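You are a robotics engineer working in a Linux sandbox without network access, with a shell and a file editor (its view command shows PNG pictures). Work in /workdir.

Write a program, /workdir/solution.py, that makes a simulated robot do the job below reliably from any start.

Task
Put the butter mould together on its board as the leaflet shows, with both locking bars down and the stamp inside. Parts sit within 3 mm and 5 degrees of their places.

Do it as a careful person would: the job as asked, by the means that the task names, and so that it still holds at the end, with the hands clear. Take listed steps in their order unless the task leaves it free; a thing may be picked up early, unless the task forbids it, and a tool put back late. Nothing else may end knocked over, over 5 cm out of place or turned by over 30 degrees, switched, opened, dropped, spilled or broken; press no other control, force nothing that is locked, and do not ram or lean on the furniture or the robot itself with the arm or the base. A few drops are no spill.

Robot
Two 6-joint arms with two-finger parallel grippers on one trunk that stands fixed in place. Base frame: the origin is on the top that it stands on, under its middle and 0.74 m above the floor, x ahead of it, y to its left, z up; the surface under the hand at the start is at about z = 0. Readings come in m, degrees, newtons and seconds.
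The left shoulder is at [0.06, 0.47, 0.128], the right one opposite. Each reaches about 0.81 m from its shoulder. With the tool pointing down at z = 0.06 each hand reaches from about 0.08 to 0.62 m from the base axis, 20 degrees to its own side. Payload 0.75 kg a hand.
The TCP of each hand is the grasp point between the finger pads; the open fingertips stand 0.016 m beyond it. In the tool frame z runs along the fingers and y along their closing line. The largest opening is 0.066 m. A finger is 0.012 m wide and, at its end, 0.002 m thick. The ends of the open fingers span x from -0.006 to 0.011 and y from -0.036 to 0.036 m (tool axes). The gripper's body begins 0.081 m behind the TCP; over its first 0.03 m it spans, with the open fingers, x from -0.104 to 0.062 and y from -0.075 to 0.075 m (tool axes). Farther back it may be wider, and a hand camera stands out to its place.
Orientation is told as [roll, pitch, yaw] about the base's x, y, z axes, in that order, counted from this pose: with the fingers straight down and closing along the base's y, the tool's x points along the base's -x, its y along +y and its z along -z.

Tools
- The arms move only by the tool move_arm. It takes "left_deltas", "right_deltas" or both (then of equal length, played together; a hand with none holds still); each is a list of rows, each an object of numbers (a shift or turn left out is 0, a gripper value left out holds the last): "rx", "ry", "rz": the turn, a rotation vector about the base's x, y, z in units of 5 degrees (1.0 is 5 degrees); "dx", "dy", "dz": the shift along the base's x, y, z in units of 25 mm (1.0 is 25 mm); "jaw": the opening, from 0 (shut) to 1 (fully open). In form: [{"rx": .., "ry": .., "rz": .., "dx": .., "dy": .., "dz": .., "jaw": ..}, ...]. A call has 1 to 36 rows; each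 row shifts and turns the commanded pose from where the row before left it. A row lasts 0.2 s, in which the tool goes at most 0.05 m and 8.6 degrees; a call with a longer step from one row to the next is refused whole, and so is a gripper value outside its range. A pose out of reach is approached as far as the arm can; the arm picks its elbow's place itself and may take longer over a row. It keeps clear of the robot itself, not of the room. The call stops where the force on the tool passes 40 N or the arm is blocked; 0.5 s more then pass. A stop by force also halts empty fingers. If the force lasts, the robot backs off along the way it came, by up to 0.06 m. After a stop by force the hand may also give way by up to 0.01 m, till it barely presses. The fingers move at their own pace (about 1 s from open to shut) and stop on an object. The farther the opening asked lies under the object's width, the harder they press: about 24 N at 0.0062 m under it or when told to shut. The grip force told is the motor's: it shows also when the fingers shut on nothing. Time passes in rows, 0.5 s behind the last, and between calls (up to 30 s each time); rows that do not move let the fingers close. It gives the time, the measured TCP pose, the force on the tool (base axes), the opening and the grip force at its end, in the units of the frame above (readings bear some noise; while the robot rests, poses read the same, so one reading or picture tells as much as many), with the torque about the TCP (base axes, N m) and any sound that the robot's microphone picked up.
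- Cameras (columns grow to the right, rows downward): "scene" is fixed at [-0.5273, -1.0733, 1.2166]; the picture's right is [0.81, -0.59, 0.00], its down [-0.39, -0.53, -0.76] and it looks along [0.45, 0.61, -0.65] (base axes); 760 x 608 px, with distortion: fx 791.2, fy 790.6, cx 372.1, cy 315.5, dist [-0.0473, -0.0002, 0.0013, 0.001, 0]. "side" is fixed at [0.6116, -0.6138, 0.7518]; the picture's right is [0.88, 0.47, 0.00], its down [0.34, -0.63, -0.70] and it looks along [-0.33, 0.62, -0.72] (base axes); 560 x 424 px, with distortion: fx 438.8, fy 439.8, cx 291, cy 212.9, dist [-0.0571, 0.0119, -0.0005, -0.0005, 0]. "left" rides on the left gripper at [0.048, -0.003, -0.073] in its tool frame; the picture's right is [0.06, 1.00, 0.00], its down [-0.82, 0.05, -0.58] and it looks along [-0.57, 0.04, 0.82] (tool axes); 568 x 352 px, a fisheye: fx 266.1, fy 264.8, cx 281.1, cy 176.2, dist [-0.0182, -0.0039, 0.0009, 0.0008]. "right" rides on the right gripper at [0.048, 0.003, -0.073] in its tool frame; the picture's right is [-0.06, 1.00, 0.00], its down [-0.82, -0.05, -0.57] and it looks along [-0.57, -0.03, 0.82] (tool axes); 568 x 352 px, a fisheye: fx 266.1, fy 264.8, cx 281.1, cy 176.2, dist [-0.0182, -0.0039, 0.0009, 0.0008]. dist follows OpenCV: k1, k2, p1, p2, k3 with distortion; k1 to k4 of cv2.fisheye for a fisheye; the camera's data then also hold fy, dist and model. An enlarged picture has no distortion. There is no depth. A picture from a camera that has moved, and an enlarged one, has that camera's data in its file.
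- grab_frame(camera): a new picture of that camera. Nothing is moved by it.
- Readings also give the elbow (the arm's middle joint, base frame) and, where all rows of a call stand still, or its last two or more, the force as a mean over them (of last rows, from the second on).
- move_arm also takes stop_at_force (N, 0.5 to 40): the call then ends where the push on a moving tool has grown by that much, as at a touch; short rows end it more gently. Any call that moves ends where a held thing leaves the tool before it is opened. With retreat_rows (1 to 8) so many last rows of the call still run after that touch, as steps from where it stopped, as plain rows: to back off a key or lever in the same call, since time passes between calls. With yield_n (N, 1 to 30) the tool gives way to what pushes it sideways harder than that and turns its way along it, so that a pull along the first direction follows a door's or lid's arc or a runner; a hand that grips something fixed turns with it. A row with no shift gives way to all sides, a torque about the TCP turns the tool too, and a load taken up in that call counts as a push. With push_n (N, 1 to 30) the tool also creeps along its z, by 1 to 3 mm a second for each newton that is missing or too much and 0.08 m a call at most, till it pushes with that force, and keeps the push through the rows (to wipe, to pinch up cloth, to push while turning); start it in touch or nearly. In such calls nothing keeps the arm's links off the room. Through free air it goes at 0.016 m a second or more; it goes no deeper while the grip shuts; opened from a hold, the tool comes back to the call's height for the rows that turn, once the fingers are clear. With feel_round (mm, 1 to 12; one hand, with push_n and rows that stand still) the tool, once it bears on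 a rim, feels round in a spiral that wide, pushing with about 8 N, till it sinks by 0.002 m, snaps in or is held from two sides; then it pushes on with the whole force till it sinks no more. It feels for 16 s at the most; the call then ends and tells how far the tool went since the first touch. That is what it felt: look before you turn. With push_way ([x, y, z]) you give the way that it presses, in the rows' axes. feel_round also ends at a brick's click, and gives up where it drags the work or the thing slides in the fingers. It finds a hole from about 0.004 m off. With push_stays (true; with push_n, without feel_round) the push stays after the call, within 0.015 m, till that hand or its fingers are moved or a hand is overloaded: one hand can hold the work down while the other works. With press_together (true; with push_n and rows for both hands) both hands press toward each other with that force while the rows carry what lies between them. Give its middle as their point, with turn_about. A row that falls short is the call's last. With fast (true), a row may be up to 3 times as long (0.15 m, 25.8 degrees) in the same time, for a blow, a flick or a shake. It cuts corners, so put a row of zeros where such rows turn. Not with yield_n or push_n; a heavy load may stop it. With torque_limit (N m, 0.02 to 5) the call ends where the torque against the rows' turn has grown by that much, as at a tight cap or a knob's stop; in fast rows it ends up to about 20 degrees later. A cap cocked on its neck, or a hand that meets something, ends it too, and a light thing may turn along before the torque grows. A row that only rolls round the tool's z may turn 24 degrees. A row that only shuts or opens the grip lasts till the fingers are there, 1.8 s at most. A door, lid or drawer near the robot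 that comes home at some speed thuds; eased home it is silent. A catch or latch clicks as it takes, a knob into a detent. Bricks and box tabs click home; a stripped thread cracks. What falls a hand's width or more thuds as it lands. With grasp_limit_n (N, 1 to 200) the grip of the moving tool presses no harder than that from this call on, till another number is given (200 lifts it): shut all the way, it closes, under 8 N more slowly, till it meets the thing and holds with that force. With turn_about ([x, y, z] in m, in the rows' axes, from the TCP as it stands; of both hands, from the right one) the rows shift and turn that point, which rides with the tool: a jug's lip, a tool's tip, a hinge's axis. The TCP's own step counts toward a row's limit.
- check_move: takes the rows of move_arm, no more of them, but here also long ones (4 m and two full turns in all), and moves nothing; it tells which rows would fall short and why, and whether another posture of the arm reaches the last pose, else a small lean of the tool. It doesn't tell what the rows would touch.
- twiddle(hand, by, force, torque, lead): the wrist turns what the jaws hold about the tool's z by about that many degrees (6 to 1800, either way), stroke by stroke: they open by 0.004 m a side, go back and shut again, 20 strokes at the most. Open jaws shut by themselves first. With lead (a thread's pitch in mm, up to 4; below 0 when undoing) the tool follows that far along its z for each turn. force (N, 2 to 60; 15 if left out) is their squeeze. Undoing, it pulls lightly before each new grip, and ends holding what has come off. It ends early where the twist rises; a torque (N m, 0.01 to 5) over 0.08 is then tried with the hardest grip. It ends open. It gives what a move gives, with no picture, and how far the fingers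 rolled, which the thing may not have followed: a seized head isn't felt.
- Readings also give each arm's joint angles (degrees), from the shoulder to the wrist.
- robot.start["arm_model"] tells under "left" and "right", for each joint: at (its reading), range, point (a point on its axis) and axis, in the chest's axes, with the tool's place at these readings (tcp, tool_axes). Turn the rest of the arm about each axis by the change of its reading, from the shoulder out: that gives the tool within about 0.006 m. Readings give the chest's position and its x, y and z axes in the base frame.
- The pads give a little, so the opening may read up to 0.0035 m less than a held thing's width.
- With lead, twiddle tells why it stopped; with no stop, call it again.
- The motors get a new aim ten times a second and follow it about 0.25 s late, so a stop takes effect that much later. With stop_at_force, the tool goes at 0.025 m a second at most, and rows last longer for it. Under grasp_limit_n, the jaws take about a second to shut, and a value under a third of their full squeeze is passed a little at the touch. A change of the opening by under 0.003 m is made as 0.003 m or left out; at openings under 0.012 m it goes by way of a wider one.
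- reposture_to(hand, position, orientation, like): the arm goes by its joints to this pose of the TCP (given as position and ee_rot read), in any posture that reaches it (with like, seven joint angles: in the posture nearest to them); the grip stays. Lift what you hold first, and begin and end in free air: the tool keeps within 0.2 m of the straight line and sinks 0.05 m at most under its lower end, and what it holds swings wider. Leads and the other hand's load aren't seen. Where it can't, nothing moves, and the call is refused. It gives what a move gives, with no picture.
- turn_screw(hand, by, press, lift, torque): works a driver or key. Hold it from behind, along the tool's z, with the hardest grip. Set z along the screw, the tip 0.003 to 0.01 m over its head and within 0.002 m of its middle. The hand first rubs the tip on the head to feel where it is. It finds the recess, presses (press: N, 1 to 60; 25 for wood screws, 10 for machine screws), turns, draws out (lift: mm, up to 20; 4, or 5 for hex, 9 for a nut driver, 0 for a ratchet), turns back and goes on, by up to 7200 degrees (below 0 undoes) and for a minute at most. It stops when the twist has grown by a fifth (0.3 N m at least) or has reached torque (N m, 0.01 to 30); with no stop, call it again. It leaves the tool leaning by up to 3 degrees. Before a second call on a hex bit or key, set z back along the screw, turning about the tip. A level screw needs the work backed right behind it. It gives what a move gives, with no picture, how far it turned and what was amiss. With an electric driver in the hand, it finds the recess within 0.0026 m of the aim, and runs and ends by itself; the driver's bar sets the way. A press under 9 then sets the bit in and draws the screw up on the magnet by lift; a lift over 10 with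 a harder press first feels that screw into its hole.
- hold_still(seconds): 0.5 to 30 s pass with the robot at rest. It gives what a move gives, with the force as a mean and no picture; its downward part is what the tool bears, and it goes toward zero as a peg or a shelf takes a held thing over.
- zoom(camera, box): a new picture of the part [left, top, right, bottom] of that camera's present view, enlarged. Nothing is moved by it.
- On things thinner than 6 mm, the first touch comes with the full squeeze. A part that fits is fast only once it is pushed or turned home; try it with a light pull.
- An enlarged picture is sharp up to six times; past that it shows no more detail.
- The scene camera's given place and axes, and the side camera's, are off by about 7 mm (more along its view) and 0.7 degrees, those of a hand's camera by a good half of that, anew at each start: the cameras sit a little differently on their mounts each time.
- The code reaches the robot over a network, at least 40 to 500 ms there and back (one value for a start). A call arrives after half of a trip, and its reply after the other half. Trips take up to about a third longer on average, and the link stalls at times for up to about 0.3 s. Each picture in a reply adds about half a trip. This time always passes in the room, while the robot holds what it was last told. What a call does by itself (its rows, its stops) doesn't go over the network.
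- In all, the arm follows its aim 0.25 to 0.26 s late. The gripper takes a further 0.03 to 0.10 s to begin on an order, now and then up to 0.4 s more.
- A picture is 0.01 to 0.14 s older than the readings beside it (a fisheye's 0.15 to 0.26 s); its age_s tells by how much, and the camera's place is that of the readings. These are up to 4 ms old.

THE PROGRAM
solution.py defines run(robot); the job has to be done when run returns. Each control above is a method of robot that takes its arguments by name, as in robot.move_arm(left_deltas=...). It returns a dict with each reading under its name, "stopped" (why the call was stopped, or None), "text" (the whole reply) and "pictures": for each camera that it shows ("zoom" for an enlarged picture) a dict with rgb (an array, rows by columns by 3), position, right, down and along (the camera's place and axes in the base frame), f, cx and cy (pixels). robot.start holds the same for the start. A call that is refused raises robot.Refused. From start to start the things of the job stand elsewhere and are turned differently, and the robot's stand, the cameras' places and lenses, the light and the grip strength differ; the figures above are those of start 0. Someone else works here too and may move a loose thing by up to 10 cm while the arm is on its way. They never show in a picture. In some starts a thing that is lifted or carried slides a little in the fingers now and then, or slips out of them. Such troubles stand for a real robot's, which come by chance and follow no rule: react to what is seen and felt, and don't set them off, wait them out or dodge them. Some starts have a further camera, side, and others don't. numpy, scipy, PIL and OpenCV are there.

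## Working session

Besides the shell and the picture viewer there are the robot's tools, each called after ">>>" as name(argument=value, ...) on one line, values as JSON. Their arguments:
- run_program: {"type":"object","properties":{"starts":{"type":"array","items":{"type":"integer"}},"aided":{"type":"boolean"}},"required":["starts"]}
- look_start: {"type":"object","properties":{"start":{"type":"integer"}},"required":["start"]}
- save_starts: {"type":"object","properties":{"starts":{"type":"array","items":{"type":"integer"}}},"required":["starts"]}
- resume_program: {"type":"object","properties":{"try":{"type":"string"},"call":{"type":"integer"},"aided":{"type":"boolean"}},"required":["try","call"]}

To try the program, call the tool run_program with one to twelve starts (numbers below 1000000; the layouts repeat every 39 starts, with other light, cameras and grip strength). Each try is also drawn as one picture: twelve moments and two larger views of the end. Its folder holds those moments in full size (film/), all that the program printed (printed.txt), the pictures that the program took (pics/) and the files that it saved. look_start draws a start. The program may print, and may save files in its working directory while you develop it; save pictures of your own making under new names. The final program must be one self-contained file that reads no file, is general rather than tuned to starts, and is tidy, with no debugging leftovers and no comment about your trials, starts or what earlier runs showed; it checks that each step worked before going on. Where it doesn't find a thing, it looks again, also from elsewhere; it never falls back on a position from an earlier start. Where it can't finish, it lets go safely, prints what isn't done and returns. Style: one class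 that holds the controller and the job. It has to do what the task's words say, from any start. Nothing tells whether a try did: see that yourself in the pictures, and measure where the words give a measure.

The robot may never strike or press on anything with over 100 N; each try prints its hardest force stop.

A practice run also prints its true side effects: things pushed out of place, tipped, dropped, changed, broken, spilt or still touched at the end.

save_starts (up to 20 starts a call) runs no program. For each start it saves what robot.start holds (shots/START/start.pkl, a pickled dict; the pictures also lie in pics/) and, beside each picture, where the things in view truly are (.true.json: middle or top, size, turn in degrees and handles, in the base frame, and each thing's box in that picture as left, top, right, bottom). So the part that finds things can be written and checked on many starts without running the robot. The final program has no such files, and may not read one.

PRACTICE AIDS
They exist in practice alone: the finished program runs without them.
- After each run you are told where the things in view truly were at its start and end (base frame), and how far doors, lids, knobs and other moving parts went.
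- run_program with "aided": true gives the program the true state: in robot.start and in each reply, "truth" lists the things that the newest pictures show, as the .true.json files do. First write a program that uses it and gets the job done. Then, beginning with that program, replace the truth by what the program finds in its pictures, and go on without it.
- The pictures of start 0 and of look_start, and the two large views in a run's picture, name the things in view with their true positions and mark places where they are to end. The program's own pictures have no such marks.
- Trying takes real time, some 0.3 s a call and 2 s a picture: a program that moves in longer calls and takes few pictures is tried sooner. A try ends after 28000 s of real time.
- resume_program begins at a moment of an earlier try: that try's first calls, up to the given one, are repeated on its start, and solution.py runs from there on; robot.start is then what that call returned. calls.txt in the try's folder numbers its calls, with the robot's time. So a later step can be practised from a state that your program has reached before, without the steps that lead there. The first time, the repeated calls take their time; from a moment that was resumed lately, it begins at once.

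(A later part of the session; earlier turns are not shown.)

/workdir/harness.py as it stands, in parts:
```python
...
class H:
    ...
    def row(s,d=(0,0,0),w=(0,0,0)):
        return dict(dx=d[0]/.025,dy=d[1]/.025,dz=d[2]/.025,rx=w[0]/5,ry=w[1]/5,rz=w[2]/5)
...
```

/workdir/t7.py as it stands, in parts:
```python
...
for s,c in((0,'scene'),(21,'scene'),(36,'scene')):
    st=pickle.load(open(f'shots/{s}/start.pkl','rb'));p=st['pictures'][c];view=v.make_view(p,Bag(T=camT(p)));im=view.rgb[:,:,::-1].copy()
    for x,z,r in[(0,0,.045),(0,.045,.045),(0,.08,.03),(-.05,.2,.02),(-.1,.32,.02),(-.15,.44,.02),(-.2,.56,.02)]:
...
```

View /workdir/m.png

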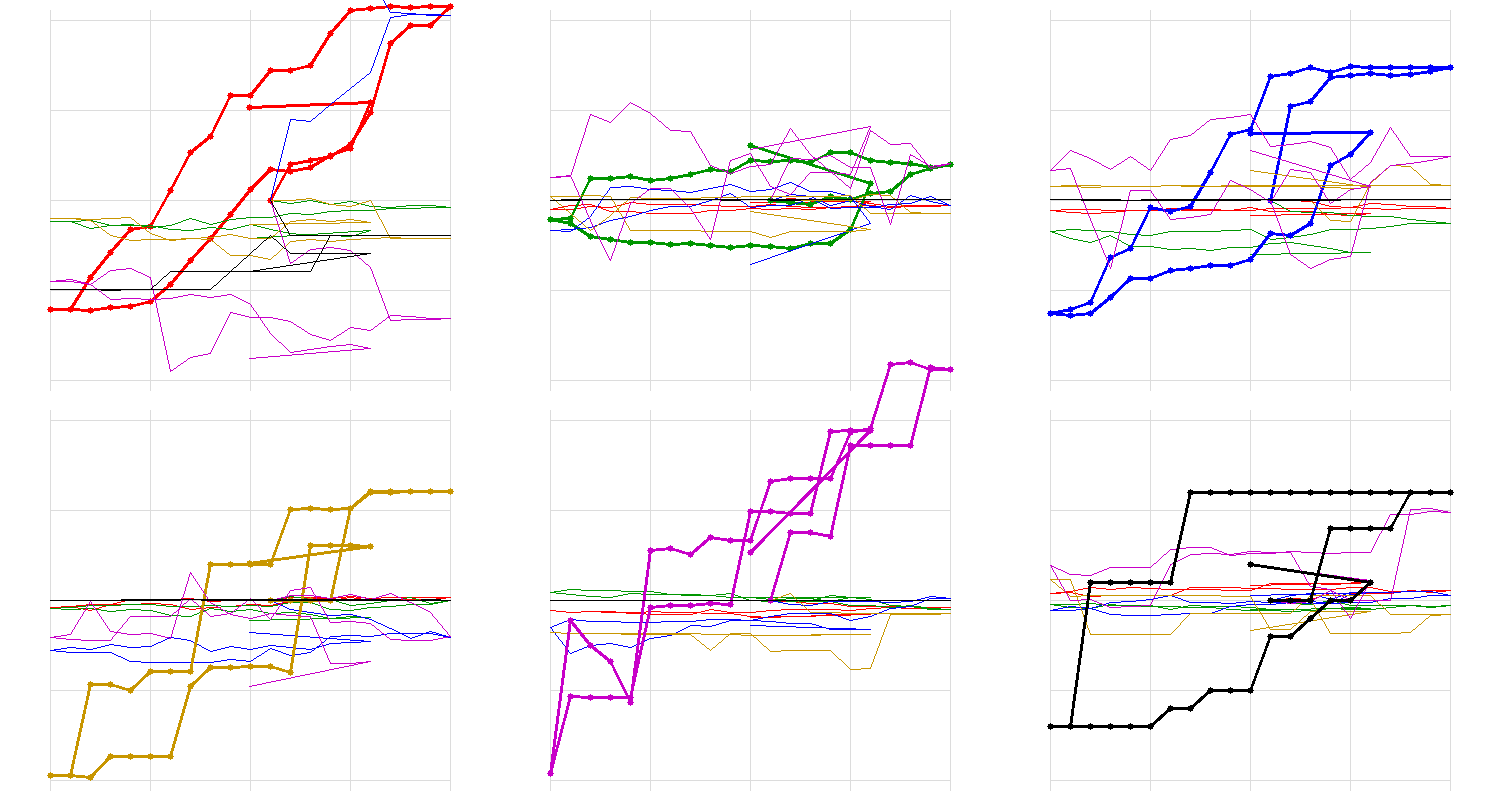

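```bash
mkdir -p /workdir/src && cd /workdir/src && cat > a_head.py <<'E'
"""Puts the butter mould together: sides, ends, locking bars and stamp, in the leaflet's order.

The parts are found and followed by fitting their edges to the pictures. The same fit tells where
each hand truly is, so the arms' readings only have to bridge the short way between two looks.
A pose is a 4 x 4 matrix. A part's origin is the middle of its bottom, x its length, y its thickness.
"""
import itertools
from types import SimpleNamespace

import cv2
import numpy as np
from scipy.spatial.transform import Rotation

MM = 0.001
DEG = np.pi / 180
DOWN = np.diag([-1.0, 1.0, -1.0, 1.0])

# Size (length, thickness, height) and cut-outs (x, y and z ranges) of the parts, in mm.
SHAPES = {
    "board": ((250, 130, 22), [((-105.6, 105.6), (s * 29.4, s * 46.6), (14, 22)) for s in (-1, 1)]),
    "side": ((210, 16, 60), [cut for s in (-1, 1) for cut in (
        ((s * 49.4, s * 62.6), (3, 8), (0, 60)), ((s * 74.4, s * 91.6), (-8, 8), (52, 60)))]),
    "end": ((69, 12, 52), []),
    "bar": ((128, 16, 28), [((s * 29.4, s * 46.6), (-8, 8), (0, 10)) for s in (-1, 1)]),
    "stamp": ((97, 58, 14), []),
}
STAMP_HANDLE = [(13, 14, 20), (9, 20, 62), (16, 62, 84)]  # radius, from and to, in mm
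BEVEL = 0.8 * MM
# Places on the board, in the leaflet's order: x, y, z in mm and the turn in degrees.
PLACES = {
    "side": [(0, -38, 14, 0), (0, 38, 14, 180)],
    "end": [(-56, 0, 22, 90), (56, 0, 22, 90)],
    "bar": [(-83, 0, 56, 90), (83, 0, 56, 90)],
    "stamp": [(0, 0, 22, 0)],
}
# Height of the grip on the part, its width there, and how far the part slides into its place, in mm.
GRIP_HEIGHT = {"side": 43, "end": 40, "bar": 24, "stamp": 73}
GRIP_WIDTH = {"side": 16, "end": 12, "bar": 16, "stamp": 32}
DEPTH = {"side": 8, "end": 52, "bar": 18, "stamp": 52}

FULL_OPENING = 66 * MM
UPPER_ARM, FOREARM, HAND = 0.306, 0.300, 0.200
# Boxes (low and high corner, in mm) round the hand's body, in the tool frame.
HAND_BOXES = [((-30, -75, -111), (30, 75, -78)), ((-125, -25, -150), (-30, 25, -85)), ((35, -12, -90), (62, 12, -62)),
              ((-14, -45, -78), (20, 45, -38)), ((-30, -35, -230), (30, 35, -111))]
# Outline of a finger: x, the distance outward from its pad, and z, in mm.
FINGER_OUTLINE = [(10.8, 16.6, -15), (6, 1.1, 16), (6, 0, 16), (-4, 0, 16), (-9.5, 0, -35)]
# Parts of a hand camera's picture to enlarge, as shares of its width and height.
WIDE, NEAR = (0, 0, 1, 1), (0.176, 0, 0.824, 0.5)


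class_placeholder = None


def pose(xyz=(0, 0, 0), turn=(0, 0, 0)):
    T = np.eye(4)
    T[:3, :3] = Rotation.from_rotvec(turn).as_matrix()
    T[:3, 3] = xyz
    return T


def upright(x, y, z, yaw):
    return pose((x, y, z), (0, 0, yaw))


def yaw_of(T):
    return np.arctan2(T[1, 0], T[0, 0])


def inv(T):
    out = np.eye(4)
    out[:3, :3] = T[:3, :3].T
    out[:3, 3] = -T[:3, :3].T @ T[:3, 3]
    return out


def carry(T, points):
    return points @ T[:3, :3].T + T[:3, 3]


def gap(A, B):
    """Shift and turn from pose A to pose B, in the axes of A."""
    D = inv(A) @ B
    return np.r_[D[:3, 3], Rotation.from_matrix(D[:3, :3]).as_rotvec()]


def twist(A, B):
    """Shift and turn from pose A to pose B, in the base's axes."""
    return np.r_[B[:3, 3] - A[:3, 3], Rotation.from_matrix(B[:3, :3] @ A[:3, :3].T).as_rotvec()]


def twisted(T, move):
    out = pose(turn=move[3:]) @ T
    out[:3, 3] = T[:3, 3] + move[:3]
    return out


def raised(T, height):
    return pose((0, 0, height)) @ T


def spread(shift, turn):
    """Six numbers in m and radians from shifts in mm and turns in degrees."""
    return np.r_[np.broadcast_to(shift, 3) * MM, np.broadcast_to(turn, 3) * DEG]


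def unit(v):
    return v / (np.linalg.norm(v, axis=-1, keepdims=True) + 1e-12)


def lattice(*axes):
    return np.stack(np.meshgrid(*axes, indexing="ij"), -1).reshape(-1, len(axes))


def box_points(low, high, step):
    return lattice(*[np.linspace(a, b, int(np.ceil((b - a) / step)) + 1) for a, b in zip(low, high)])


def sample(image, uv, outside=0.0):
    """The picture's values at the pixels uv, of any shape."""
    flat = uv.reshape(-1, 2).astype(np.float32)
    padded = np.resize(flat, (len(flat) // 1024 + 1, 1024, 2))
    values = cv2.remap(image, padded, None, cv2.INTER_LINEAR, borderValue=outside)
    return values.reshape((-1,) + image.shape[2:])[:len(flat)].reshape(uv.shape[:-1] + image.shape[2:])


def camera_pose(picture):
    u, _, vt = np.linalg.svd(np.array([picture["right"], picture["down"], picture["along"]]).T)
    T = pose(picture["position"])
    T[:3, :3] = u @ vt
    return T


E
sed -i '/^class_placeholder = None$/,+2d' a_head.py
cat > b_init.py <<'E'
class MouldBuilder:
    def __init__(self, robot):
        self.robot = robot
        self.models = {kind: self.build_model(kind) for kind in SHAPES}
        self.hand_points = np.vstack([box_points(low, high, 30) for low, high in HAND_BOXES]) * MM
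        self.parts, self.board, self.leaflet = [], None, None
        pictures = robot.start["pictures"]
        self.fixed = [SimpleNamespace(name=name, T=camera_pose(pictures[name]), first=pictures[name], doubt=spread(8, 0.8))
                      for name in ("scene", "side") if name in pictures]
        self.arms = [self.new_arm(name) for name in ("left", "right")]
        self.take_readings(robot.start)

    def new_arm(self, name):
        start = self.robot.start
        read = self.read_pose(start, name)
        shoulder = np.add(start["chest position"], start["arm_model"][name]["point"][1])
        eye = SimpleNamespace(name=name, T=None, first=start["pictures"][name])
        return SimpleNamespace(name=name, shoulder=shoulder, read=read, aim=read, eye=eye, held=None, grip=None,
                               mount=inv(read) @ camera_pose(eye.first), bias=np.zeros(12), last_look=None)

E
cat > c_vision.py <<'E'
    # ---- Models and pictures ----

    @staticmethod
    def build_model(kind):
        """A part as solid boxes, and points along its edges with the two faces that meet there."""
        size, cuts = SHAPES[kind]
        low, high = np.array([-size[0] / 2, -size[1] / 2, 0]), np.array([size[0] / 2, size[1] / 2, size[2]])
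        cuts = [np.sort(cut, axis=1) for cut in cuts]
        grid = [np.unique([low[a], high[a]] + [v for cut in cuts for v in cut[a]]) for a in range(3)]
        middles = np.stack(np.meshgrid(*[(g[1:] + g[:-1]) / 2 for g in grid], indexing="ij"), -1)
        solid = np.ones(middles.shape[:3], bool)
        for cut in cuts:
            solid &= ~((middles > cut[:, 0]) & (middles < cut[:, 1])).all(-1)
        boxes = [[[g[i + k] for g, i in zip(grid, cell)] for k in (0, 1)] for cell in np.argwhere(solid)]
        rows, axes = [], np.eye(3)
        for a, b, c in ((0, 1, 2), (1, 2, 0), (2, 0, 1)):
            cells = np.pad(solid, 1).transpose(a, b, c)
            for j, k in itertools.product(range(len(grid[b])), range(len(grid[c]))):
                at = 0
                for around, stretch in itertools.groupby(tuple(q.ravel()) for q in cells[1:-1, j:j + 2, k:k + 2]):
                    start, at = at, at + len(list(stretch))
                    if sum(around) not in (1, 3):
                        continue
                    convex = sum(around) == 1
                    signs = (np.array(divmod(around.index(convex), 2)) * 2 - 1) * (-1 if convex else 1)
                    first, last = grid[a][start] + 1.5, grid[a][at] - 1.5
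                    edge = rows[-1][-1] + 1 if rows else 0
                    for t in np.linspace(first, last, max(3, int((last - first) / 3))):
                        point = axes[a] * t + axes[b] * grid[b][j] + axes[c] * grid[c][k]
                        rows.append(np.r_[point * MM, axes[a], axes[b] * signs[0], axes[c] * signs[1], convex, edge])
        hull = [(low, high)]
        if kind == "stamp":
            handle = [((-r, -r, z0), (r, r, z1)) for r, z0, z1 in STAMP_HANDLE]
            boxes, hull = boxes + handle, hull + handle
        rows = np.array(rows)
        return SimpleNamespace(
            size=np.array(size) * MM, boxes=np.array(boxes) * MM, hull=np.array(hull) * MM,
            body=np.vstack([box_points(*box, 20) for box in hull]) * MM, point=rows[:, :3], along=rows[:, 3:6],
            face1=rows[:, 6:9], face2=rows[:, 9:12], convex=rows[:, 12] > 0, edge=rows[:, 13].astype(int))

    @staticmethod
    def make_view(picture, eye):
        """Sorts a picture's pixels into wood, table, paper and robot."""
        rgb = picture["rgb"].astype(np.float32)
        r, g, b = cv2.split(cv2.GaussianBlur(rgb, (0, 0), 0.7))
        tones = cv2.merge([(r + g + b) / 3, 1.5 * (r - g)])
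        r, g, b = cv2.split(cv2.GaussianBlur(rgb, (0, 0), 1.0))
        red, blue = (r - g) / (r + g + 6), (g - b) / (g + b + 6)
        wood = (red > 0.03) & (red + blue > 0.13)
        table = (red < -0.06) & (blue > 0)
        dark = ((np.abs(red) < 0.05) & (red + blue < 0.09) & (g < 75)).astype(np.uint8)
        robot = cv2.dilate(cv2.morphologyEx(dark, cv2.MORPH_OPEN, np.ones((5, 5))), np.ones((7, 7))) > 0
        return SimpleNamespace(eye=eye, f=picture["f"], centre=np.array([picture["cx"], picture["cy"]]), rgb=rgb,
                               size=np.array(rgb.shape[1::-1]), tones=tones, wood=wood, table=table, robot=robot,
                               paper=~wood & ~table & (g > 100))

    def snap(self, eye, shares):
        """An enlarged picture of a part of the camera's view, given in shares of its width and height."""
        box = np.clip(shares, 0, 1) * np.tile(eye.first["rgb"].shape[1::-1], 2)
        reply = self.robot.zoom(camera=eye.name, box=[int(round(v)) for v in box])
        return self.make_view(reply["pictures"]["zoom"], eye)

    def snap_around(self, eye, centre, radius):
        """A fixed camera's picture of a ball round the centre, or None where that is out of its view."""
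        first, local = eye.first, carry(inv(eye.T), np.asarray(centre))
        size = np.array(first["rgb"].shape[1::-1])
        middle = (local[:2] / local[2] * first["f"] + [first["cx"], first["cy"]]) / size
        if local[2] < 0.1 or np.abs(middle - 0.5).max() > 0.5:
            return None
        half = np.clip(radius / local[2] * first["f"] / size[0], 1 / 12, 1 / 2)
        middle = np.clip(middle, half, 1 - half)
        return self.snap(eye, np.r_[middle - half, middle + half])

    @staticmethod
    def project(view, points):
        local = carry(inv(view.eye.T), points)
        return local[..., :2] / np.maximum(local[..., 2:], 1e-3) * view.f + view.centre, local

    # ---- Fitting the models to the pictures ----

    def ray_hits(self, origin, points, parts):
        """Where the rays from origin through the points first enter a part; 1 is at the point."""
        first = np.full(len(points), np.inf)
        for part in parts:
            back, boxes = inv(part.T), self.models[part.kind].boxes
            start = carry(back, origin)
            step = 1 / (carry(back, points) - start + 1e-12)
            a, b = (boxes[:, 0].min(0) - start) * step, (boxes[:, 1].max(0) - start) * step
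            near = np.flatnonzero(np.minimum(a, b).max(1) < np.maximum(a, b).min(1))
            if len(near):
                a, b = (boxes[:, 0, None] - start) * step[near], (boxes[:, 1, None] - start) * step[near]
                enter, leave = np.minimum(a, b).max(2), np.maximum(a, b).min(2)
                first[near] = np.minimum(first[near], np.where((enter < leave) & (enter > 0), enter, np.inf).min(0))
        return first

    def visible_edges(self, view, part, parts):
        """The part's edge points that this view shows. Free ones are on its outline, with no part behind."""
        model, R, origin = self.models[part.kind], part.T[:3, :3], view.eye.T[:3, 3]
        point = carry(part.T, model.point)
        uv, local = self.project(view, point)
        sight = unit(origin - point)
        n1, n2 = model.face1 @ R.T, model.face2 @ R.T
        facing = np.sort([(n1 * sight).sum(1), (n2 * sight).sum(1)], axis=0).T
        keep = np.where(model.convex, facing[:, 1], facing[:, 0]) > 0
        keep = np.flatnonzero(keep & (local[:, 2] > 0.02) & (uv > 6).all(1) & (uv < view.size - 7).all(1))
        keep = keep[~view.robot[uv[keep, 1].astype(int), uv[keep, 0].astype(int)]]
        point, sight, n1, n2, facing, local, convex = (
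            x[keep] for x in (point, sight, n1, n2, facing, local, model.convex))
        reach = np.linalg.norm(local, axis=1)
        across = np.cross(model.along[keep] @ R.T, sight)
        seen = np.linalg.norm(across, axis=1) > 0.25
        across = unit(across) * np.where(((n1 + n2) * across).sum(1) < 0, -1, 1)[:, None]
        outline = convex & (facing[:, 0] <= 0)
        beside = point + across * (outline * 2.5 * reach / view.f)[:, None]
        hit, hit_beside = np.split(self.ray_hits(origin, np.r_[point + (n1 + n2) * 0.1 * MM, beside], parts), 2)
        seen &= (hit > 1 - 0.3 * MM / reach) & (hit_beside > 1 - 1.5 * MM / reach)
        point += BEVEL * convex[:, None] * (np.where(outline[:, None], across, unit(n1 + n2)) - n1 - n2)
        return SimpleNamespace(
            view=view, part=part, point=carry(inv(part.T), point[seen]), edge=model.edge[keep][seen],
            normal=unit((across @ view.eye.T[:3, :3])[seen, :2]), scale=view.f / local[seen, 2],
            outline=outline[seen], free=(outline & np.isinf(hit_beside))[seen])

    def match_edges(self, e, span):
        """Looks across each edge point for the step in the picture, as far as span pixels."""
        e.uv = self.project(e.view, carry(e.part.T, e.point))[0]
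        steps = np.arange(-np.ceil(span) - 2, np.ceil(span) + 2.01, 0.5)
        line = e.uv[:, None] + steps[:, None] * e.normal[:, None]
        tangent = e.normal[:, None, ::-1] * [1, -1]
        profile = sum(cv2.remap(e.view.tones, (line + k * tangent).astype(np.float32), None, cv2.INTER_LINEAR,
                                borderMode=cv2.BORDER_REPLICATE) for k in (-1.5, 0, 1.5)) / 3
        slope = (profile[:, 3:] + profile[:, 2:-1] - profile[:, 1:-2] - profile[:, :-3]) / 2
        strength = np.where(e.free[:, None], np.maximum(-slope[..., 1], 0), np.linalg.norm(slope, axis=2))
        middle, at = strength[:, 1:-1], (steps[4:-1] + steps[1:-4]) / 2
        peak = (middle >= strength[:, :-2]) & (middle > strength[:, 2:]) & (middle > 2)
        best = (peak * np.minimum(middle, 25) * np.exp(-(at / span) ** 2)).argmax(1)
        rows = np.arange(len(best))
        before, e.strength, after = (strength[rows, best + k] for k in range(3))
        e.miss = at[best] + 0.25 * (before - after) / np.minimum(before - 2 * e.strength + after, -1e-6)
        e.found = peak[rows, best] & (np.abs(e.miss) <= span)
        e.target = e.uv + e.normal * e.miss[:, None]
        return e

    def edges_of(self, views, parts):
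        everything = list(parts) + [part for part in self.parts if all(part is not other for other in parts)]
        edges = [self.visible_edges(view, part, everything) for view in views for part in parts]
        return [e for e in edges if len(e.point)]

    def adjust(self, views, parts, ties, spans):
        """Moves cameras and parts till the models' edges lie on the pictures' edges.

        Each tie (body, base, expected, doubt) frees a body and holds it near an expected pose, which
        counts from the base, or from the table where that is None. Gives the matched edges.
        """
        bodies = list({id(tie[0]): tie[0] for tie in ties}.values())
        columns = {id(body): slice(6 * k, 6 * k + 6) for k, body in enumerate(bodies)}
        for index, span in enumerate(spans):
            if index % 2 == 0:
                edges = self.edges_of(views, parts)
            for e in edges:
                self.match_edges(e, span)
            for step in range(3):
                terms = [self.edge_term(e, span, span / (2 + 2 * step)) for e in edges]
                terms += [self.tie_term(*tie) for tie in ties]
                H, g = np.eye(6 * len(bodies)) * 1e-6, np.zeros(6 * len(bodies))
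                for miss, weight, slopes in terms:
                    slopes = [(columns[id(body)], J) for body, J in slopes if id(body) in columns]
                    for rows, J in slopes:
                        g[rows] += J.T @ (weight * miss)
                        for cols, K in slopes:
                            H[rows, cols] += J.T @ (K * weight[:, None])
                for body, move in zip(bodies, -np.linalg.solve(H, g).reshape(-1, 6)):
                    body.T = body.T @ pose(move[:3], move[3:])
        return [self.match_edges(e, 2.5) for e in self.edges_of(views, parts)]

    def edge_term(self, e, span, width):
        view, part = e.view, e.part
        uv, local = self.project(view, carry(part.T, e.point))
        miss = ((uv - e.target) * e.normal).sum(1)
        slope = np.c_[e.normal, -(e.normal * local[:, :2]).sum(1) / local[:, 2]] * (view.f / local[:, 2:])
        own = slope @ view.eye.T[:3, :3].T @ part.T[:3, :3]
        sigma = np.hypot(0.3, 0.12 * MM * e.scale) * np.where(e.outline, 1, 2) + 0.1 * max(span - 3, 0)
        weight = (e.found & (e.free | (span <= 4))) * np.minimum(e.strength / 8, 1) / sigma ** 2
        weight /= np.sqrt(np.maximum(np.bincount(e.edge)[e.edge], 3))
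        weight /= (1 + (miss / np.maximum(1.5 * sigma, width)) ** 2) ** 2
        return miss, weight, [(view.eye, -np.c_[slope, np.cross(local, slope)]), (part, np.c_[own, np.cross(e.point, own)])]

    @staticmethod
    def tie_term(body, base, expected, doubt):
        home = expected if base is None else base.T @ expected
        slopes = [(body, np.kron(np.eye(2), home[:3, :3].T @ body.T[:3, :3]))]
        if base is not None:
            J = np.kron(np.eye(2), -expected[:3, :3].T)
            J[:3, 3:] = -expected[:3, :3].T @ np.cross(np.eye(3), carry(inv(base.T), body.T[:3, 3])).T
            slopes.append((base, J))
        return gap(home, body.T), doubt ** -2.0, slopes

    @staticmethod
    def support(edges, part, view=None):
        """The share of the part's visible outline that the pictures bear out."""
        edges = [e for e in edges if e.part is part and (view is None or e.view is view)]
        good = sum((e.outline & e.found & (np.abs(e.miss) < 1 + 0.2 * MM * e.scale)).sum() for e in edges)
        return good / max(sum(e.outline.sum() for e in edges), 12)

    def turn_eye(self, view, parts, limit):
        """Turns a camera by up to limit, so that the parts' outlines lie between wood and table."""
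        edges = self.edges_of([view], parts)
        if sum(e.free.sum() for e in edges) < 20:
            return
        uv = np.vstack([self.project(view, carry(e.part.T, e.point[e.free]))[0] for e in edges])
        normal = np.vstack([e.normal[e.free] for e in edges])
        step = limit / 7
        margin = max(2.0, step * view.f)
        wood, table = (cv2.GaussianBlur(mask.astype(np.float32), (0, 0), margin / 2) for mask in (view.wood, view.table))
        turns = lattice(np.arange(-7, 8), np.arange(-7, 8), np.arange(-6, 7, 2)) * step
        matrices = Rotation.from_rotvec(turns).as_matrix()

        def seen(image, side):
            rays = np.c_[(uv + side * margin * normal - view.centre) / view.f, np.ones(len(uv))] @ matrices
            return sample(image, rays[..., :2] / rays[..., 2:] * view.f + view.centre)

        score = (seen(wood, -1) * seen(table, 1)).mean(1)
        best = np.argmax(score * (1 - 0.15 * (turns ** 2).sum(1) / limit ** 2))
        if score[best] > 0.2:
            view.eye.T = view.eye.T @ pose(turn=turns[best])

    def find_mount(self, arm):
        """Finds where the camera truly sits on the hand, from the open fingers in its picture."""
        view = self.snap(arm.eye, NEAR)
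        corners = np.array(FINGER_OUTLINE) * MM + [0, arm.opening / 2, 0]
        point = np.vstack([np.linspace(a, b, n + 2)[1:-1] for a, b, n in zip(corners, corners[1:], (30, 0, 10, 30))])
        along = np.repeat(np.diff(corners, axis=0), (30, 0, 10, 30), axis=0)
        point, along = np.r_[point, point * [1, -1, 1]], np.r_[along, -along * [1, -1, 1]]
        brightness = np.log(view.rgb.mean(2) + 20)
        shift = np.zeros(3)
        for step, count in ((2.0, 8), (0.7, 4), (0.25, 4), (0.1, 3)):
            margin = 1 + 2 * step
            image = cv2.GaussianBlur(brightness, (0, 0), margin / 2)
            shifts = shift + lattice(*[np.arange(-count, count + 1) * step * MM] * 3)
            local = (point - arm.mount[:3, 3] - shifts[:, None]) @ arm.mount[:3, :3]
            uv = local[..., :2] / local[..., 2:] * view.f + view.centre
            normal = unit(np.cross(local, along @ arm.mount[:3, :3])[..., :2])
            inside, outside = (sample(image, uv + side * margin * normal, np.nan) for side in (-1, 1))
            contrast = np.nan_to_num(np.tanh(2 * (outside - inside)))
            shift = shifts[contrast.sum(1).argmax()]
        arm.mount = pose(shift) @ arm.mount
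        self.update(arm)

E
cat > d_motion.py <<'E'
    # ---- The arms ----

    @staticmethod
    def read_pose(reply, name):
        T = pose(reply[name + "_position"])
        T[:3, :3] = Rotation.from_euler("xyz", reply[name + "_ee_rot"], degrees=True).as_matrix()
        return T @ DOWN

    def take_readings(self, reply):
        for arm in self.arms:
            arm.read = self.read_pose(reply, arm.name)
            arm.opening = reply[arm.name + "_grip_width"]
            arm.force = np.array(reply[arm.name + "_wrist_force"])
            self.update(arm)

    def update(self, arm):
        """Works out from the reading where the tool, its camera and the held part truly are."""
        arm.tool = twisted(arm.read, self.bias_slopes(arm, arm.read) @ arm.bias)
        arm.eye.T = arm.tool @ arm.mount
        if arm.held:
            arm.held.T = arm.tool @ arm.grip

    @staticmethod
    def linkage(arm, T):
        """The arm's posture, elbow up, with the tool at the pose T."""
        wrist = T[:3, 3] - HAND * T[:3, 2]
        out = wrist - arm.shoulder
        span, radial, up = np.linalg.norm(out), unit(out * [1, 1, 0]), np.array([0, 0, 1.0])
        rise = np.arcsin(out[2] / span) + np.arccos(min(1, (UPPER_ARM ** 2 + span ** 2 - FOREARM ** 2) / (2 * UPPER_ARM * span)))
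        elbow = arm.shoulder + UPPER_ARM * (np.cos(rise) * radial + np.sin(rise) * up)
        forearm, hinge = unit(wrist - elbow), np.array([-radial[1], radial[0], 0])
        pitch = unit(np.cross(forearm, T[:3, 2]))
        return SimpleNamespace(
            span=span, bend=np.arccos(forearm @ T[:3, 2]), roll=np.arctan2(-pitch @ T[:3, 0], pitch @ T[:3, 1]),
            elbow=elbow, wrist=wrist, axes=np.array([up, hinge, hinge, forearm, pitch, T[:3, 2]]),
            pivots=np.array([arm.shoulder, arm.shoulder, elbow, wrist, wrist, wrist]))

    def bias_slopes(self, arm, T):
        """How the tool is displaced by errors of the six joints, of its own set, and of the arm's place."""
        link = self.linkage(arm, T)
        slopes = np.zeros((6, 12))
        slopes[:, :6] = np.c_[np.cross(link.axes, T[:3, 3] - link.pivots), link.axes].T
        slopes[3:, 6:9], slopes[:3, 9:] = T[:3, :3], np.eye(3)
        return slopes

    def learn_bias(self, arm, tool):
        """Takes in that the tool was seen at this pose."""
        slopes = self.bias_slopes(arm, arm.read)
        weights = np.r_[[0.5 * DEG] * 3, [1 * DEG] * 3, [0.4 * DEG] * 3, [8 * MM] * 3] ** 2
        miss = twist(arm.read, tool) - slopes @ arm.bias
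        arm.bias = arm.bias + weights * (slopes.T @ np.linalg.solve(slopes * weights @ slopes.T, miss))
        arm.last_look = arm.read
        self.update(arm)

    def reading_for(self, arm, tool):
        read = tool
        for _ in range(3):
            read = twisted(tool, -self.bias_slopes(arm, read) @ arm.bias)
        return read

    def send(self, arm, moves, opening=None, **options):
        """Plays the moves, one row each. Gives whether they ran to their end."""
        rows = [dict(zip(("dx", "dy", "dz", "rx", "ry", "rz"), map(float, move / spread(25, 5)))) for move in moves]
        if opening is not None:
            rows[0]["jaw"] = float(np.clip(opening / FULL_OPENING, 0, 1))
        for at in range(0, len(rows), 36):
            reply = self.robot.move_arm(**{arm.name + "_deltas": rows[at:at + 36]}, **options)
            self.take_readings(reply)
            if reply["stopped"]:
                arm.aim = arm.read
                return False
            for move in moves[at:at + 36]:
                arm.aim = twisted(arm.aim, move)
        return True

    def follow(self, arm, tools, opening=None, pace=30 * MM):
        """Leads the tool through the poses, by at most pace in a row."""
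        moves, last = [], arm.read
        for tool in tools:
            read = self.reading_for(arm, tool)
            move, last = twist(last, read), read
            count = int(max(np.linalg.norm(move[:3]) / pace, np.linalg.norm(move[3:]) / (8.4 * DEG))) + 1
            moves += [move / count] * count
        return self.send(arm, moves, opening)

    def set_fingers(self, arm, opening):
        self.send(arm, [np.zeros(6)], opening)

    def settle(self, arm, tool, within, tries=5):
        """Repeats the way to a pose till the soft arm is within the given shifts and turns of it."""
        for _ in range(tries):
            if (np.abs(twist(arm.tool, tool)) < within).all():
                return True
            if not self.follow(arm, [tool], pace=12 * MM) or np.linalg.norm(twist(arm.read, arm.aim)[:3]) > 35 * MM:
                break
        return bool((np.abs(twist(arm.tool, tool)) < within).all())

    # ---- Keeping clear ----

    def obstacles(self, arm, without=None):
        """Boxes (way into their frame, low corner, high corner) round all that the arm must not touch."""
        boxes = [(inv(part.T), *box) for part in self.parts if part is not without and part is not arm.held
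                 for box in self.models[part.kind].hull]
        boxes += [(inv(upright(0, 0, 0, turn)), np.array([-0.044, -0.044, 0]), np.array([0.044, 0.044, 0.085]))
                  for turn in (0, np.pi / 4)]
        boxes.append((inv(pose((0.012, 0, 0.05), (0, -16 * DEG, 0))), np.array([-0.03, -0.025, 0]), np.array([0.03, 0.025, 0.7])))
        for other in self.arms:
            boxes.append((pose(-other.shoulder), np.array([-0.065, -0.065, -0.13]), np.array([0.065, 0.065, 0.05])))
            boxes.append((pose(-other.shoulder), np.array([-0.21, -0.1, -0.13]), np.array([0.1, 0.1, -0.09])))
        if self.leaflet is not None:
            boxes.append((inv(self.leaflet), np.array([0, -0.215, 0]), np.array([0.06, 0.215, 0.31])))
        return boxes

    def clearance(self, arm, tools, boxes, load=None):
        """For each pose of the tool, how near the hand, the forearm and the load's points come to a box."""
        fingers = lattice([-6 * MM, 8 * MM], [-20 * MM, 20 * MM], [16 * MM, -10 * MM])
        local = np.vstack([self.hand_points, fingers] + ([] if load is None else [load]))
        points = np.array([carry(tool, local) for tool in tools])
        nearest = points[:, :len(self.hand_points), 2].min(1)
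        for back, low, high in boxes:
            inside = carry(back, points)
            beyond = np.maximum(low - inside, inside - high)
            distance = np.linalg.norm(np.maximum(beyond, 0), axis=2) + np.minimum(beyond.max(2), 0)
            nearest = np.minimum(nearest, distance.min(1))
        return nearest

    @staticmethod
    def crowding(clearance):
        return (np.maximum(25 * MM - clearance, 0) / (12 * MM)) ** 2 + 20 * (clearance < 4 * MM)

    def strain(self, arm, tool):
        """How awkward a pose is for the arm; infinite where it is out of reach."""
        link = self.linkage(arm, twisted(tool, -self.bias_slopes(arm, tool) @ arm.bias))
        roll = max(abs(link.roll), abs(self.to_polar(arm, tool)[3]))
        if not (0.17 < link.span < 0.596 and 20 * DEG < link.bend < 121 * DEG and roll < 166 * DEG):
            return np.inf
        return (max(link.span - 0.55, 0) / 0.02) ** 2 + (roll / (160 * DEG)) ** 6

    @staticmethod
    def to_polar(arm, tool):
        """Bearing and distance from the shoulder, height, the hand's roll, and its lean in two ways."""
        out = tool[:3, 3] - arm.shoulder
        bearing, level = np.arctan2(out[1], out[0]), tool @ DOWN
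        lean_x, lean_y, yaw = Rotation.from_matrix(level[:3, :3]).as_euler("xyz")
        return np.array([bearing, np.hypot(*out[:2]), tool[2, 3], (yaw - bearing + np.pi) % (2 * np.pi) - np.pi, lean_x, lean_y])

    @staticmethod
    def from_polar(arm, polar):
        bearing, distance, height, roll, lean_x, lean_y = polar
        outward = np.array([np.cos(bearing), np.sin(bearing), 0])
        tool = pose(arm.shoulder * [1, 1, 0] + outward * distance + [0, 0, height])
        tool[:3, :3] = Rotation.from_euler("xyz", [lean_x, lean_y, bearing + roll]).as_matrix()
        tool = tool @ DOWN
        wrist = tool[:3, 3] - HAND * tool[:3, 2] - arm.shoulder
        tool[:3, 3] -= outward * max(0, np.hypot(*wrist[:2]) - np.sqrt(0.596 ** 2 - wrist[2] ** 2))
        return tool

    def route(self, arm, goal):
        """The clearest of some ways to the goal, over the parts and round the leaflet and the mast."""
        load = carry(arm.grip, self.models[arm.held.kind].body) if arm.held else None
        height = 0.115 + (GRIP_HEIGHT[arm.held.kind] * MM if arm.held else 0.016)
        start, end = self.to_polar(arm, arm.tool), self.to_polar(arm, goal)
        scale = np.array([0.07, 0.035, 0.03, 8 * DEG, 6 * DEG, 6 * DEG])
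        boxes, best = self.obstacles(arm), (np.inf, None)
        detours = [None] + list(itertools.product((0.46, 0.38, 0.29), (0.5, 0, 1), (0, 0.07)))
        for detour in detours:
            first, last = start.copy(), end.copy()
            first[2], last[2] = max(start[2], height), max(end[2], height)
            corners = [start, first, last, end]
            if detour:
                distance, share, extra = detour
                place = [start[0] + share * (end[0] - start[0]), distance, max(first[2], last[2]) + extra]
                corners[2:2] = np.r_[place, start[3:]], np.r_[place, end[3:]]
            tools = [self.from_polar(arm, polar) for a, b in zip(corners, corners[1:])
                     for polar in np.linspace(a, b, int(np.ceil(np.abs((b - a) / scale).max())) + 1)[1:]] or [goal]
            crowding = self.crowding(self.clearance(arm, tools, boxes, load) - 8 * MM)
            best = min(best, (crowding.sum() + 0.1 * len(tools), tools), key=lambda option: option[0])
            if crowding[2:-2].sum() < 0.5:
                break
        return best[1]

    def travel(self, arm, goal, opening=None):
        return self.follow(arm, self.route(arm, goal), opening, pace=45 * MM)

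    def park(self, arm):
        goal = self.from_polar(arm, [np.sign(arm.shoulder[1]) * 5 * DEG, 0.26, 0.24, 0, 0, 0])
        if np.linalg.norm(twist(arm.tool, goal)[:3]) > 0.05:
            self.travel(arm, goal)

E
```

```text
(no output)
```

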